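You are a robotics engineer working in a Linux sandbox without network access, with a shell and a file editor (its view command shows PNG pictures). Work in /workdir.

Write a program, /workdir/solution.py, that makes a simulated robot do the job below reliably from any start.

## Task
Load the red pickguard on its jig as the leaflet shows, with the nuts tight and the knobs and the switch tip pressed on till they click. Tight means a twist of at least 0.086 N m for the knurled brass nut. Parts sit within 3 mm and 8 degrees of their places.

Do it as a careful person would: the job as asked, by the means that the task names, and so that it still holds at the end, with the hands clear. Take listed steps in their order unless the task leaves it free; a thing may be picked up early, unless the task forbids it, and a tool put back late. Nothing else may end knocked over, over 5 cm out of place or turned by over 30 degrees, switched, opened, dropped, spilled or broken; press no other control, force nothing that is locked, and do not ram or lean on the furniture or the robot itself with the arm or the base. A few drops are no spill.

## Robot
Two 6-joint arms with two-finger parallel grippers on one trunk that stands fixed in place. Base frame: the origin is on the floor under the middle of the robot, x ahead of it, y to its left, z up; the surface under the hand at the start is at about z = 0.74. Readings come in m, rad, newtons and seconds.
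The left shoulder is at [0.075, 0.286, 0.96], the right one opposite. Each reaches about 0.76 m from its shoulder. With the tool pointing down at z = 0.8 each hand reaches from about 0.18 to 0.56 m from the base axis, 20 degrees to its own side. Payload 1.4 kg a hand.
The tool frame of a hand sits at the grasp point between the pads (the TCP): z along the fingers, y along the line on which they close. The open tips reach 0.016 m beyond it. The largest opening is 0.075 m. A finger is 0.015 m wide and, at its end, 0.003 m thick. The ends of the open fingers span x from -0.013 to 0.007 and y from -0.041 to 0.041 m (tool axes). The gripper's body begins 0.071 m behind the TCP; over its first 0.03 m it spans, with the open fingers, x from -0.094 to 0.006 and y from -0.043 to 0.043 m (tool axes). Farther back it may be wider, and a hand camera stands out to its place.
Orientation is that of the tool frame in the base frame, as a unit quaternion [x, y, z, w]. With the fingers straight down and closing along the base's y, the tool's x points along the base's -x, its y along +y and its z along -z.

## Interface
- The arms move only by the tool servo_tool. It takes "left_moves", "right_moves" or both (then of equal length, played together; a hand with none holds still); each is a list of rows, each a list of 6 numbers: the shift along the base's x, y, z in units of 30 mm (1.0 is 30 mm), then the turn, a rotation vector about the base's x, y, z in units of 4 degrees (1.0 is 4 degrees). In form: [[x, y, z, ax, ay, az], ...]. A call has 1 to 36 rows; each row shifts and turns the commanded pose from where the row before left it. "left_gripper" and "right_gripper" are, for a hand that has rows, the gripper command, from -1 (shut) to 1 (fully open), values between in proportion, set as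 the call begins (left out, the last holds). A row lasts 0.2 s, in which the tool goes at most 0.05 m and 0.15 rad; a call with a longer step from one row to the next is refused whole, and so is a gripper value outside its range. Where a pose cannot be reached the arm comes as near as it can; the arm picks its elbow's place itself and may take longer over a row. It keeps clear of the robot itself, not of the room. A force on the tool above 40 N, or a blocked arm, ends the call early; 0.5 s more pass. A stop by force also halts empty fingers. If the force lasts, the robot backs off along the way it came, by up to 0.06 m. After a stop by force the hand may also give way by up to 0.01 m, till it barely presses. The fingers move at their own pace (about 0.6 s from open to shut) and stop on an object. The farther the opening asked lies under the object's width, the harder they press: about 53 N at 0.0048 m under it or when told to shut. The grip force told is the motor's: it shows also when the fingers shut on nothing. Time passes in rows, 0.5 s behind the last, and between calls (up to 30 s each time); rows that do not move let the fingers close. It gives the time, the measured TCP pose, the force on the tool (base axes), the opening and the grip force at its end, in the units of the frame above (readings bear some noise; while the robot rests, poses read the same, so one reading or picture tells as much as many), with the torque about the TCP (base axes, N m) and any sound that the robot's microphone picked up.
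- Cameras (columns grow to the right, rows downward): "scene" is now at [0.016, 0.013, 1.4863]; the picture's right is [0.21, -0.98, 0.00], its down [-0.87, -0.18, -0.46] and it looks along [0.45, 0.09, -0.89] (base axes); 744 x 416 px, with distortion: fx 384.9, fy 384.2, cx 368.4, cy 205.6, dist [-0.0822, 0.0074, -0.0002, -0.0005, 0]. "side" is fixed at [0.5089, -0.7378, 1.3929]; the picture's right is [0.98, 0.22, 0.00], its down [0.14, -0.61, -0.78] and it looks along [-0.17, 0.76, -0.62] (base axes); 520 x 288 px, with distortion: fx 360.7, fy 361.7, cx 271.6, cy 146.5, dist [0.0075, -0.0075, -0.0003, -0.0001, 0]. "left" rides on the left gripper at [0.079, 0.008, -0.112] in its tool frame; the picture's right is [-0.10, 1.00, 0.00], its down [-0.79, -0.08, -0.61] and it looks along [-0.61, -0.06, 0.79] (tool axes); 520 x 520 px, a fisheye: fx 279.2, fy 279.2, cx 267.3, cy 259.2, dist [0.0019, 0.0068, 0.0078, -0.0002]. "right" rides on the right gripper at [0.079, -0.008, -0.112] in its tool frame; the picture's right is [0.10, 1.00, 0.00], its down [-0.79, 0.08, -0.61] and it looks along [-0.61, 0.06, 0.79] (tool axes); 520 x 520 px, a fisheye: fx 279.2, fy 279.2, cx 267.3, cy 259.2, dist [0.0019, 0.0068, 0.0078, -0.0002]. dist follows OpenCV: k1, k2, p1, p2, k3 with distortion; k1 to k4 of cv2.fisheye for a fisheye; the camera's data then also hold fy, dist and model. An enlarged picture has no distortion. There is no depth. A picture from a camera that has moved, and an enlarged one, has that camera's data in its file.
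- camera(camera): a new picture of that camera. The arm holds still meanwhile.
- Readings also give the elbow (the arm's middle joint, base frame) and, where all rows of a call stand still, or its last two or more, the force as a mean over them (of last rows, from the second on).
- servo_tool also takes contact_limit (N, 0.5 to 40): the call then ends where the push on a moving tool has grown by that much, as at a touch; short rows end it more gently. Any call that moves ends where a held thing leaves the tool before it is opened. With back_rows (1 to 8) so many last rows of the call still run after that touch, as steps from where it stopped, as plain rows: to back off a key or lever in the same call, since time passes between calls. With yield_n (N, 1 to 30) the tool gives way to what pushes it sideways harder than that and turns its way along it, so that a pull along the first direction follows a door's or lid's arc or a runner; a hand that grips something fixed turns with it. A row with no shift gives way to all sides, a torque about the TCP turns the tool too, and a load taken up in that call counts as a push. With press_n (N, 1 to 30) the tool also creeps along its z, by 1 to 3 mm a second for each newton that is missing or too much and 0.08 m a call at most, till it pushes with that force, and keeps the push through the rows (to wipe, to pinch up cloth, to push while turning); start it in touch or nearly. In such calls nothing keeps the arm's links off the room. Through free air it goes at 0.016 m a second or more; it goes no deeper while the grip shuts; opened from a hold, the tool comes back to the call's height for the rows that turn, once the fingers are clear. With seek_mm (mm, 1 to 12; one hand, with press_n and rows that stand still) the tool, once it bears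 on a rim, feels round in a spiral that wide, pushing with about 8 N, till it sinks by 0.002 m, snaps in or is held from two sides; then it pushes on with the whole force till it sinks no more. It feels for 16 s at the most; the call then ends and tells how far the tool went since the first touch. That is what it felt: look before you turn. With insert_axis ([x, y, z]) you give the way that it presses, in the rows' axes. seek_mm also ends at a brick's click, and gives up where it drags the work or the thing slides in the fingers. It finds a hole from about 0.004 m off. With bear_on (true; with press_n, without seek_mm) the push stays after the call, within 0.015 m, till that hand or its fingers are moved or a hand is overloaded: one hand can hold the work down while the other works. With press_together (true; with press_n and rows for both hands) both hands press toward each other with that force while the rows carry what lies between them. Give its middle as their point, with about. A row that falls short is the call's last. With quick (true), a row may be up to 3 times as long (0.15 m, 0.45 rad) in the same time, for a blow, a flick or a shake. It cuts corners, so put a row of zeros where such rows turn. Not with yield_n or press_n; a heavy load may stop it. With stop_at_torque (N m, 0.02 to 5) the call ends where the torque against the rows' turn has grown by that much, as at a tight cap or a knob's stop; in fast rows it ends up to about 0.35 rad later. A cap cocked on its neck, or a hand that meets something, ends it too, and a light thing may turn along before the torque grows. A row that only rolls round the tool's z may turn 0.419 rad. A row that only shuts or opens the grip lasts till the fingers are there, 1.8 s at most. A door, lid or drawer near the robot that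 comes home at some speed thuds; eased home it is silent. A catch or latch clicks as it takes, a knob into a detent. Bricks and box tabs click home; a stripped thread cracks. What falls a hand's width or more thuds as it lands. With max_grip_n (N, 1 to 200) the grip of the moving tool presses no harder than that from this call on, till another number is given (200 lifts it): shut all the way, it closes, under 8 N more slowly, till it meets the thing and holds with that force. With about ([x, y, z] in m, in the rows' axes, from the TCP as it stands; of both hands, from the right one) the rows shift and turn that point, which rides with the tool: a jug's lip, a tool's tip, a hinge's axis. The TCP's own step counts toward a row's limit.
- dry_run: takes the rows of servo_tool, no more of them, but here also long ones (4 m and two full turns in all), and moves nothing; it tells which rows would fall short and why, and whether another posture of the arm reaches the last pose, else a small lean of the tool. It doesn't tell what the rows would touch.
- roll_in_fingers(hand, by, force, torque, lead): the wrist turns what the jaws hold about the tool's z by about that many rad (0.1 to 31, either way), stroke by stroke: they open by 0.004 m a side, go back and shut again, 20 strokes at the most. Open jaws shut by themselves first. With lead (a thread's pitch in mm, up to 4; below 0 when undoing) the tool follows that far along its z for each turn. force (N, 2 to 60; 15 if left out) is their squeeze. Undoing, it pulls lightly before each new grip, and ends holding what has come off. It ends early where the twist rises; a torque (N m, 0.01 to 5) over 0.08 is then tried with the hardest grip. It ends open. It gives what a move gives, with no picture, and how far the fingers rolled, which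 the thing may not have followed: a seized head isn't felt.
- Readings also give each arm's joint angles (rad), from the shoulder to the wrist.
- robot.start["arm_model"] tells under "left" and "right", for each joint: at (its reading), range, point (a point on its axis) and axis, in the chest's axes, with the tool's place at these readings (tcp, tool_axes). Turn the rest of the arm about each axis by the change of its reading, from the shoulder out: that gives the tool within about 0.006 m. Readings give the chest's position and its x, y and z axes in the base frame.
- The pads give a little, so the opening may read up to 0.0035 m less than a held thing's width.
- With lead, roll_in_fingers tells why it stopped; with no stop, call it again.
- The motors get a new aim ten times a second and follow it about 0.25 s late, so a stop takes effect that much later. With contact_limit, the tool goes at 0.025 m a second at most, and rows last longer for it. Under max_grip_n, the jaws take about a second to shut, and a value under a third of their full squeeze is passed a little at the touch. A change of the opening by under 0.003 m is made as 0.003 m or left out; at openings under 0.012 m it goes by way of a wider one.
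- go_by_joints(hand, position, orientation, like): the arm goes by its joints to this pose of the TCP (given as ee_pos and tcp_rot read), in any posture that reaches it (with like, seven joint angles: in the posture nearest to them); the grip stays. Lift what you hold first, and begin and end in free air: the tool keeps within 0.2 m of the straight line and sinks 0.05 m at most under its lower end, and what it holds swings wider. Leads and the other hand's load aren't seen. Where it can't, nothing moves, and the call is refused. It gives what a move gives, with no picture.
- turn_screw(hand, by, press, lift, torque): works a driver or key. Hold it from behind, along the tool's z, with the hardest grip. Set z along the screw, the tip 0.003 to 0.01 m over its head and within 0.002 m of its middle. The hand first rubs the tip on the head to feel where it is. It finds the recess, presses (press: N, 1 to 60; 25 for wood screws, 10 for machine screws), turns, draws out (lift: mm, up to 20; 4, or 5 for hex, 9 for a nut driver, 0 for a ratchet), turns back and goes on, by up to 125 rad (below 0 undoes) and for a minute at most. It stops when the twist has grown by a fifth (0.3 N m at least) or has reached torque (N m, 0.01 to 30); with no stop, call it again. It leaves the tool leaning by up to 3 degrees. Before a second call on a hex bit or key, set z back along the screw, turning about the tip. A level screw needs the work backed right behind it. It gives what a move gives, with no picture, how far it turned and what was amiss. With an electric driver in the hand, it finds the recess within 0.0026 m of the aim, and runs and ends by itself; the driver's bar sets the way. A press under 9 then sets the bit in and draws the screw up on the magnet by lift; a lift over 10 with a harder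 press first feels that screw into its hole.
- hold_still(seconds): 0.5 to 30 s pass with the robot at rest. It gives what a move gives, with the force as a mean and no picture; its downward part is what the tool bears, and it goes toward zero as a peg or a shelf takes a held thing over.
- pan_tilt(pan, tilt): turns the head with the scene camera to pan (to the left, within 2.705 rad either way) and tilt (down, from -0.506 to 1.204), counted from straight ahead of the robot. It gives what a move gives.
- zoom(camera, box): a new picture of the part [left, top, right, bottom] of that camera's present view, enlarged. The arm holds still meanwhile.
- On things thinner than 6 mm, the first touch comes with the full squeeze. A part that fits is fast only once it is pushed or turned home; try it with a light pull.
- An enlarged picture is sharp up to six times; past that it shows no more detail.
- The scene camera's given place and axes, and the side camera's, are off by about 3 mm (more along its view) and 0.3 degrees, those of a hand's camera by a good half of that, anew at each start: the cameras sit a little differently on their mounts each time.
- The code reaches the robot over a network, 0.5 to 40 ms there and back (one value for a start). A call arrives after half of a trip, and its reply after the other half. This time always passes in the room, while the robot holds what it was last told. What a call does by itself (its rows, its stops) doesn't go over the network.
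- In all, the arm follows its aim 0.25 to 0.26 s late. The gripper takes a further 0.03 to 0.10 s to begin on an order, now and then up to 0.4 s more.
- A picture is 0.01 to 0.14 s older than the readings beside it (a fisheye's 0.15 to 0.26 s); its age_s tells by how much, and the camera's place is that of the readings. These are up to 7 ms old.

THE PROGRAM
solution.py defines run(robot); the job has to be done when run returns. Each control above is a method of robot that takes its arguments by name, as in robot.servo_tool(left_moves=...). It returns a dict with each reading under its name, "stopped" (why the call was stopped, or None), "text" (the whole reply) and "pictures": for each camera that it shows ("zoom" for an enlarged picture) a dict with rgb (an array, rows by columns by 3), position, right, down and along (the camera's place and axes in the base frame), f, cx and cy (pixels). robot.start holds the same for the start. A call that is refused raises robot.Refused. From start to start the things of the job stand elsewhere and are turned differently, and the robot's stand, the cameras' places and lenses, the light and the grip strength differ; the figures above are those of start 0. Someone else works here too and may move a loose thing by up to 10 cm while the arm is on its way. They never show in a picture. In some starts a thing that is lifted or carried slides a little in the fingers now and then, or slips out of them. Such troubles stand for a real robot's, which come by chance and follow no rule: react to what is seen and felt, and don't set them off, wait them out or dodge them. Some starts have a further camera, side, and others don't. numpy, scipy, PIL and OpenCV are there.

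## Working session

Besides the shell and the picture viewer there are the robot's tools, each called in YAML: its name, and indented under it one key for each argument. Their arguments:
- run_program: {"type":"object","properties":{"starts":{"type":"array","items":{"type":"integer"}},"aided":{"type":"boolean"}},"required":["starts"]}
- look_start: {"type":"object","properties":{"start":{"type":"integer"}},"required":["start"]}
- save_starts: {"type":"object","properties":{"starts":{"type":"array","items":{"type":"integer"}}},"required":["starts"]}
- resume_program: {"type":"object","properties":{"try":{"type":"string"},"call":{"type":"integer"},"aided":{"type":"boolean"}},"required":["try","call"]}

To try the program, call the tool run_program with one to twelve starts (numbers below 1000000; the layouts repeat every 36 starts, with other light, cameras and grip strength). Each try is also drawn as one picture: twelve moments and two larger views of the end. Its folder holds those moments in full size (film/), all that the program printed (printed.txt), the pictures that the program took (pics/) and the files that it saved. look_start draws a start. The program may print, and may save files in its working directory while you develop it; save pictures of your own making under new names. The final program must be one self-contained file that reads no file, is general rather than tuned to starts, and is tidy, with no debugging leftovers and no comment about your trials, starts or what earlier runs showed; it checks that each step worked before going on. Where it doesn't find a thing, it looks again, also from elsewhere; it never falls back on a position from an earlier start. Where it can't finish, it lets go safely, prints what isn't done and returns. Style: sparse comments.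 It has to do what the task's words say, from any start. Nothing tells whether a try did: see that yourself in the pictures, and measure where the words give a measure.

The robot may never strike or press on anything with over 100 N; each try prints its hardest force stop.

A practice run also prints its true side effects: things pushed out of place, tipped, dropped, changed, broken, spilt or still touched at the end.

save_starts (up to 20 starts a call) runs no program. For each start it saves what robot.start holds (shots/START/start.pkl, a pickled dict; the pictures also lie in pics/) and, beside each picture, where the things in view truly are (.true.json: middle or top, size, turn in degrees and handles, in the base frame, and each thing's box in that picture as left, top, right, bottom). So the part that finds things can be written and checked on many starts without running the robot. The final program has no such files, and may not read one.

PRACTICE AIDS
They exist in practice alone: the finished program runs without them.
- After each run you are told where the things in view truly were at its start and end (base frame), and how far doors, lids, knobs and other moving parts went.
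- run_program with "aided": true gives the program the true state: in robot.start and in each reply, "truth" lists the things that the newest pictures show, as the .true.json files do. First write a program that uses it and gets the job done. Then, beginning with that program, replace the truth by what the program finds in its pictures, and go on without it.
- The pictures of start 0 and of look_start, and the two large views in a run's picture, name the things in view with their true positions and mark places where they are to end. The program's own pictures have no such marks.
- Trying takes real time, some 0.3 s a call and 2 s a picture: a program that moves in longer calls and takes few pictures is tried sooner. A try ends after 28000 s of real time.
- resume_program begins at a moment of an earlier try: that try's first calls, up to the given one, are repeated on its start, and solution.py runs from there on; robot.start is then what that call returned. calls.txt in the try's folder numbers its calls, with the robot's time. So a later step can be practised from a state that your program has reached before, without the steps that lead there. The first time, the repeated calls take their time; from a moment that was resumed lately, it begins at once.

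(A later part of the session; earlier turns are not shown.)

View /workdir/runs/049_start27/film.png

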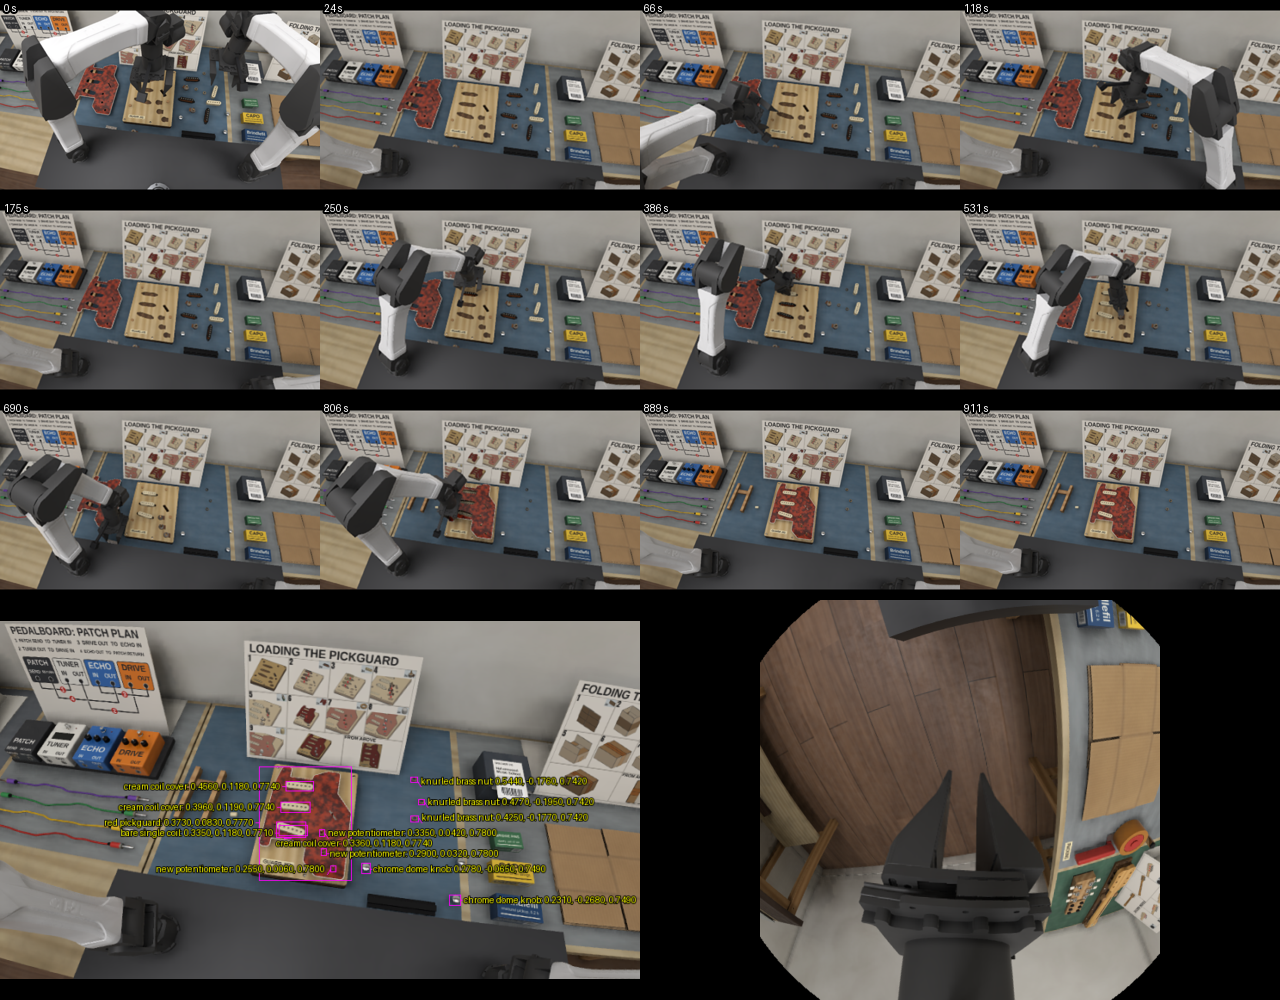

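View /workdir/runs/048_start114/film.png

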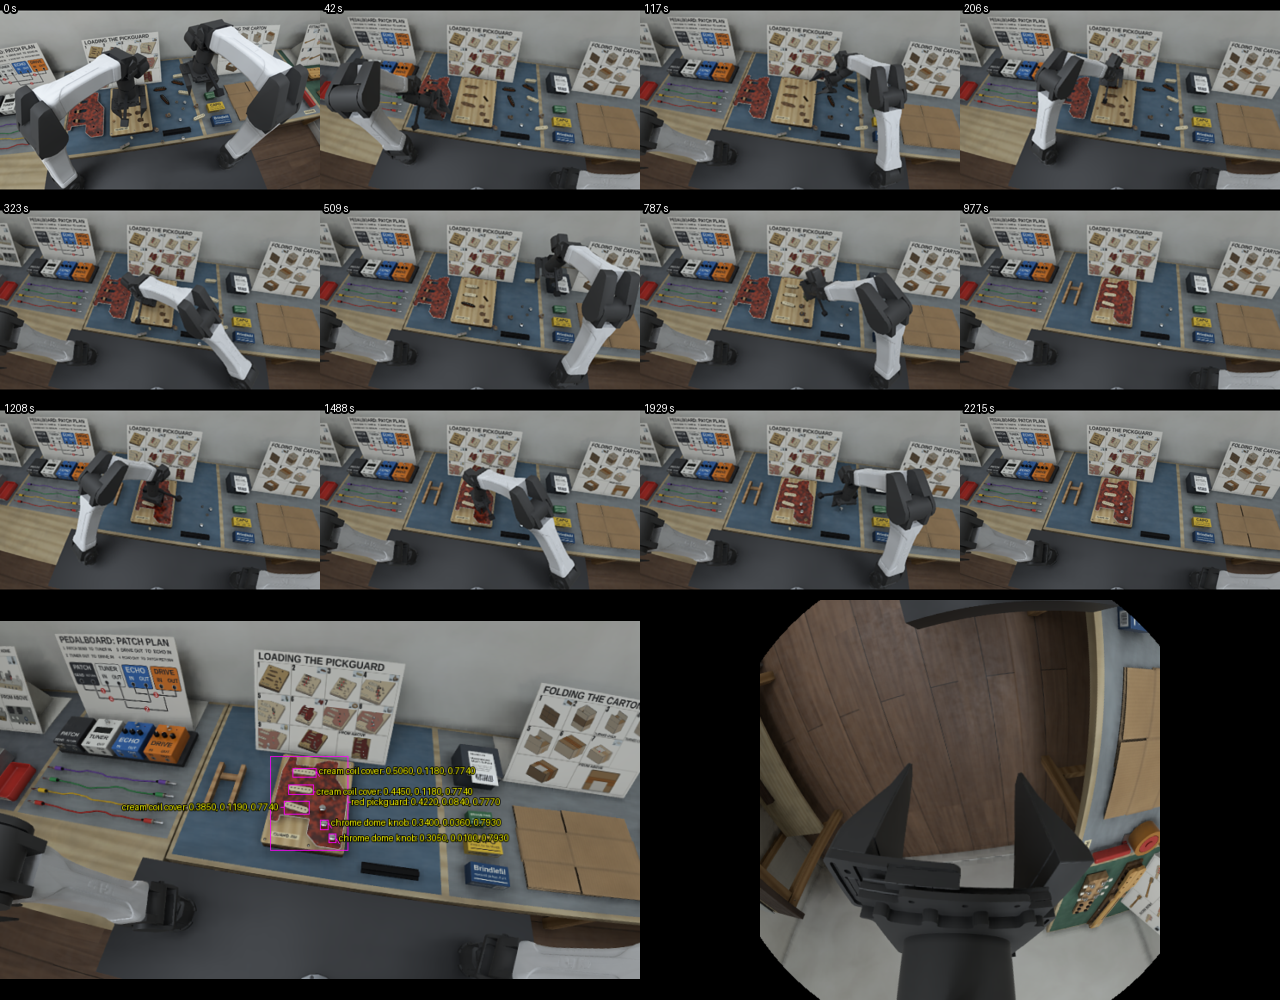

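```bash
cd /workdir; n=$(grep -n "does not sit in its place" solution.py | cut -d: -f1 | head -1); sed -n "$((n-32)),$((n+22))p" solution.py; grep -n "def resume" -A22 solution.py; grep -n "def recover" -A16 solution.py
```

```text
    def lay_guard(self, arm):
        seat = self.load.seat
        point, inner = apply(seat, [-0.04, 0.02, 0.02]), pose((-0.03, -0.02, 0))
        self.travel(arm, above(seat, 0.085) @ inv(self.hold))
        for height in (0.06, 0.045):
            if self.sight(arm, point, 0.2, wide=True).held.support < 0.35:
                raise Failed("it can't be made out how the pickguard lies in the fingers")
            arm.move(above(seat, height) @ inv(self.hold), still=2)
        self.sight(arm, point, 0.2)
        for height, within in ((0.034, 0.001), (0.027, 0.0006), (0.017, 0.0006), (0.012, 0.0004)):
            arm.move(above(seat, height) @ inv(self.hold), 0.004, still=2)
            self.sight(arm, point, 0.2)
            arm.settle(above(seat, height) @ inner, self.hold @ inner, within, 0.1)
            self.sight(arm, point, 0.2)
        arm.move(above(seat, -0.002) @ inv(self.hold), 0.002, still=2)
        self.sight(arm, point, 0.2)

    def is_home(self, thing, miss):
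        """Whether a part that seems this far from its seat is in it. One that has clicked is fast, and isn't pulled at again."""
        leeway = 2.5 if thing.kind in (KNOB, TIP) and self.clicked() else 1.0
        return norm(miss[:3]) < 0.0025 * leeway and norm(miss[3:5]) < 0.08 * leeway

    def check_seated(self):
        """Looks at the part that was just let go, and counts it as done if it sits in its place."""
        thing = self.started
        seat = thing.pose = thing.seat if thing.kind is not NUT else pose(np.r_[thing.seat[:2, 3], JIG_TOP + GUARD_TOP])
        view = self.sight(self.active, seat[:3, 3], thing.shape.radius + 0.035)
        fit = fit_thing(view, thing, self.things(), [0.001, 0.001, 0.002] + [0.03] * 3, (14, 9, 5, 3, 2.5))
        miss = difference(seat, fit.pose)
        if fit.support < 0.3 or not self.is_home(thing, miss) or green_beside(view, thing):
            thing.pose = fit.pose
            raise Failed("the %s does not sit in its place" % thing.name)
        thing.pose = above(seat, miss[2] * (not thing.kind.period or thing.kind is GUARD))
        self.refit(view, thing)
        self.loose.remove(thing)
        self.mounted.append(thing)
        self.started = None

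    def mount(self, arm, step, seat):
        thing, self.load.seat = self.load, seat
        for each in self.arms:
            each.heard = ""
        if step.kind is GUARD:
            self.lay_guard(arm)
        else:
            self.insert(arm, step)
        self.started = thing
        if step.kind is NUT:
            self.start_nut(arm)
            if not self.tighten(thing):
                return
        elif step.kind in (KNOB, TIP):
            self.press(arm)
        else:
2425:    def resume(self, step):
2426-        """Looks how a part stands that was left at its seat, and finishes it; else it is to be picked up again."""
2427-        thing, seat = self.started, self.started.seat
2428-        arm = self.go_over(seat[:3, 3], 0.5 - 0.2 * ((self.failures - 1) % 3))
2429-        if arm is None:
2430-            raise Failed("the %s can't be looked at" % thing.name)
2431-        view, tilt = self.sight(arm, seat[:3, 3], thing.shape.radius + 0.035), min(0.25, 0.006 / thing.shape.radius)
2432-        starts = [above(seat, h * MM) for h in np.arange(-6 * (step.kind is NUT), step.entry - step.seat + 2, 3)]
2433-        starts += [T @ pose(R=rot(turn)) for T in starts[1::max(1, len(starts) // 3)] for turn in raised(ring(tilt, 8), 0)]
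2434-        fit = max((fit_thing(view, thing, self.things(), [0.002, 0.002, 0.002, 0.1, 0.1, 0.05], WIDE, T) for T in starts),
2435-                  key=lambda fit: fit.support - 0.2 * norm(fit.pose[2, :2]) - 25 * norm((fit.pose - seat)[:2, 3]))
2436-        if fit.support < 0.37 or green_beside(view, Thing(thing.kind, fit.pose)):
2437-            self.forget(thing)
2438-        thing.pose, miss = fit.pose, difference(seat, fit.pose)
2439-        on_post = norm(miss[:2]) < (0.004 if step.kind is NUT else 0.002) and miss[2] < 0.006
2440-        if on_post and step.kind is NUT:
2441-            if not self.tighten(thing):
2442-                return
2443-        elif on_post and step.kind in (KNOB, TIP) and not self.clicked():
2444-            thing.pose = above(seat, miss[2])
2445-            leg = self.plan_direct(thing, thing.pose[None], self.beneath(seat))
2446-            if not (leg and self.grasp(leg, thing)):
2447-                raise Failed("the %s can't be pressed on" % thing.name)
2503:    def recover(self, name):
2504-        """Frees the hand and finds the parts anew. Every third time, the place where the part was last is tried last."""
2505-        self.free_hand()
2506-        if not self.started:
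2507-            self.sought, looks = name, [self.look_again, self.look_round]
2508-            self.survey()
2509-            for look in looks if self.failures % 3 else looks[::-1]:
2510-                look(name)
2511-
2512-    def withdraw(self):
2513-        for way_out in (self.free_hand, lambda: self.load and self.let_go(self.active), self.park):
2514-            try:
2515-                way_out()
2516-            except Exception as failure:
2517-                print("Trouble:", failure)
2518-
2519-    def prepare(self):
```

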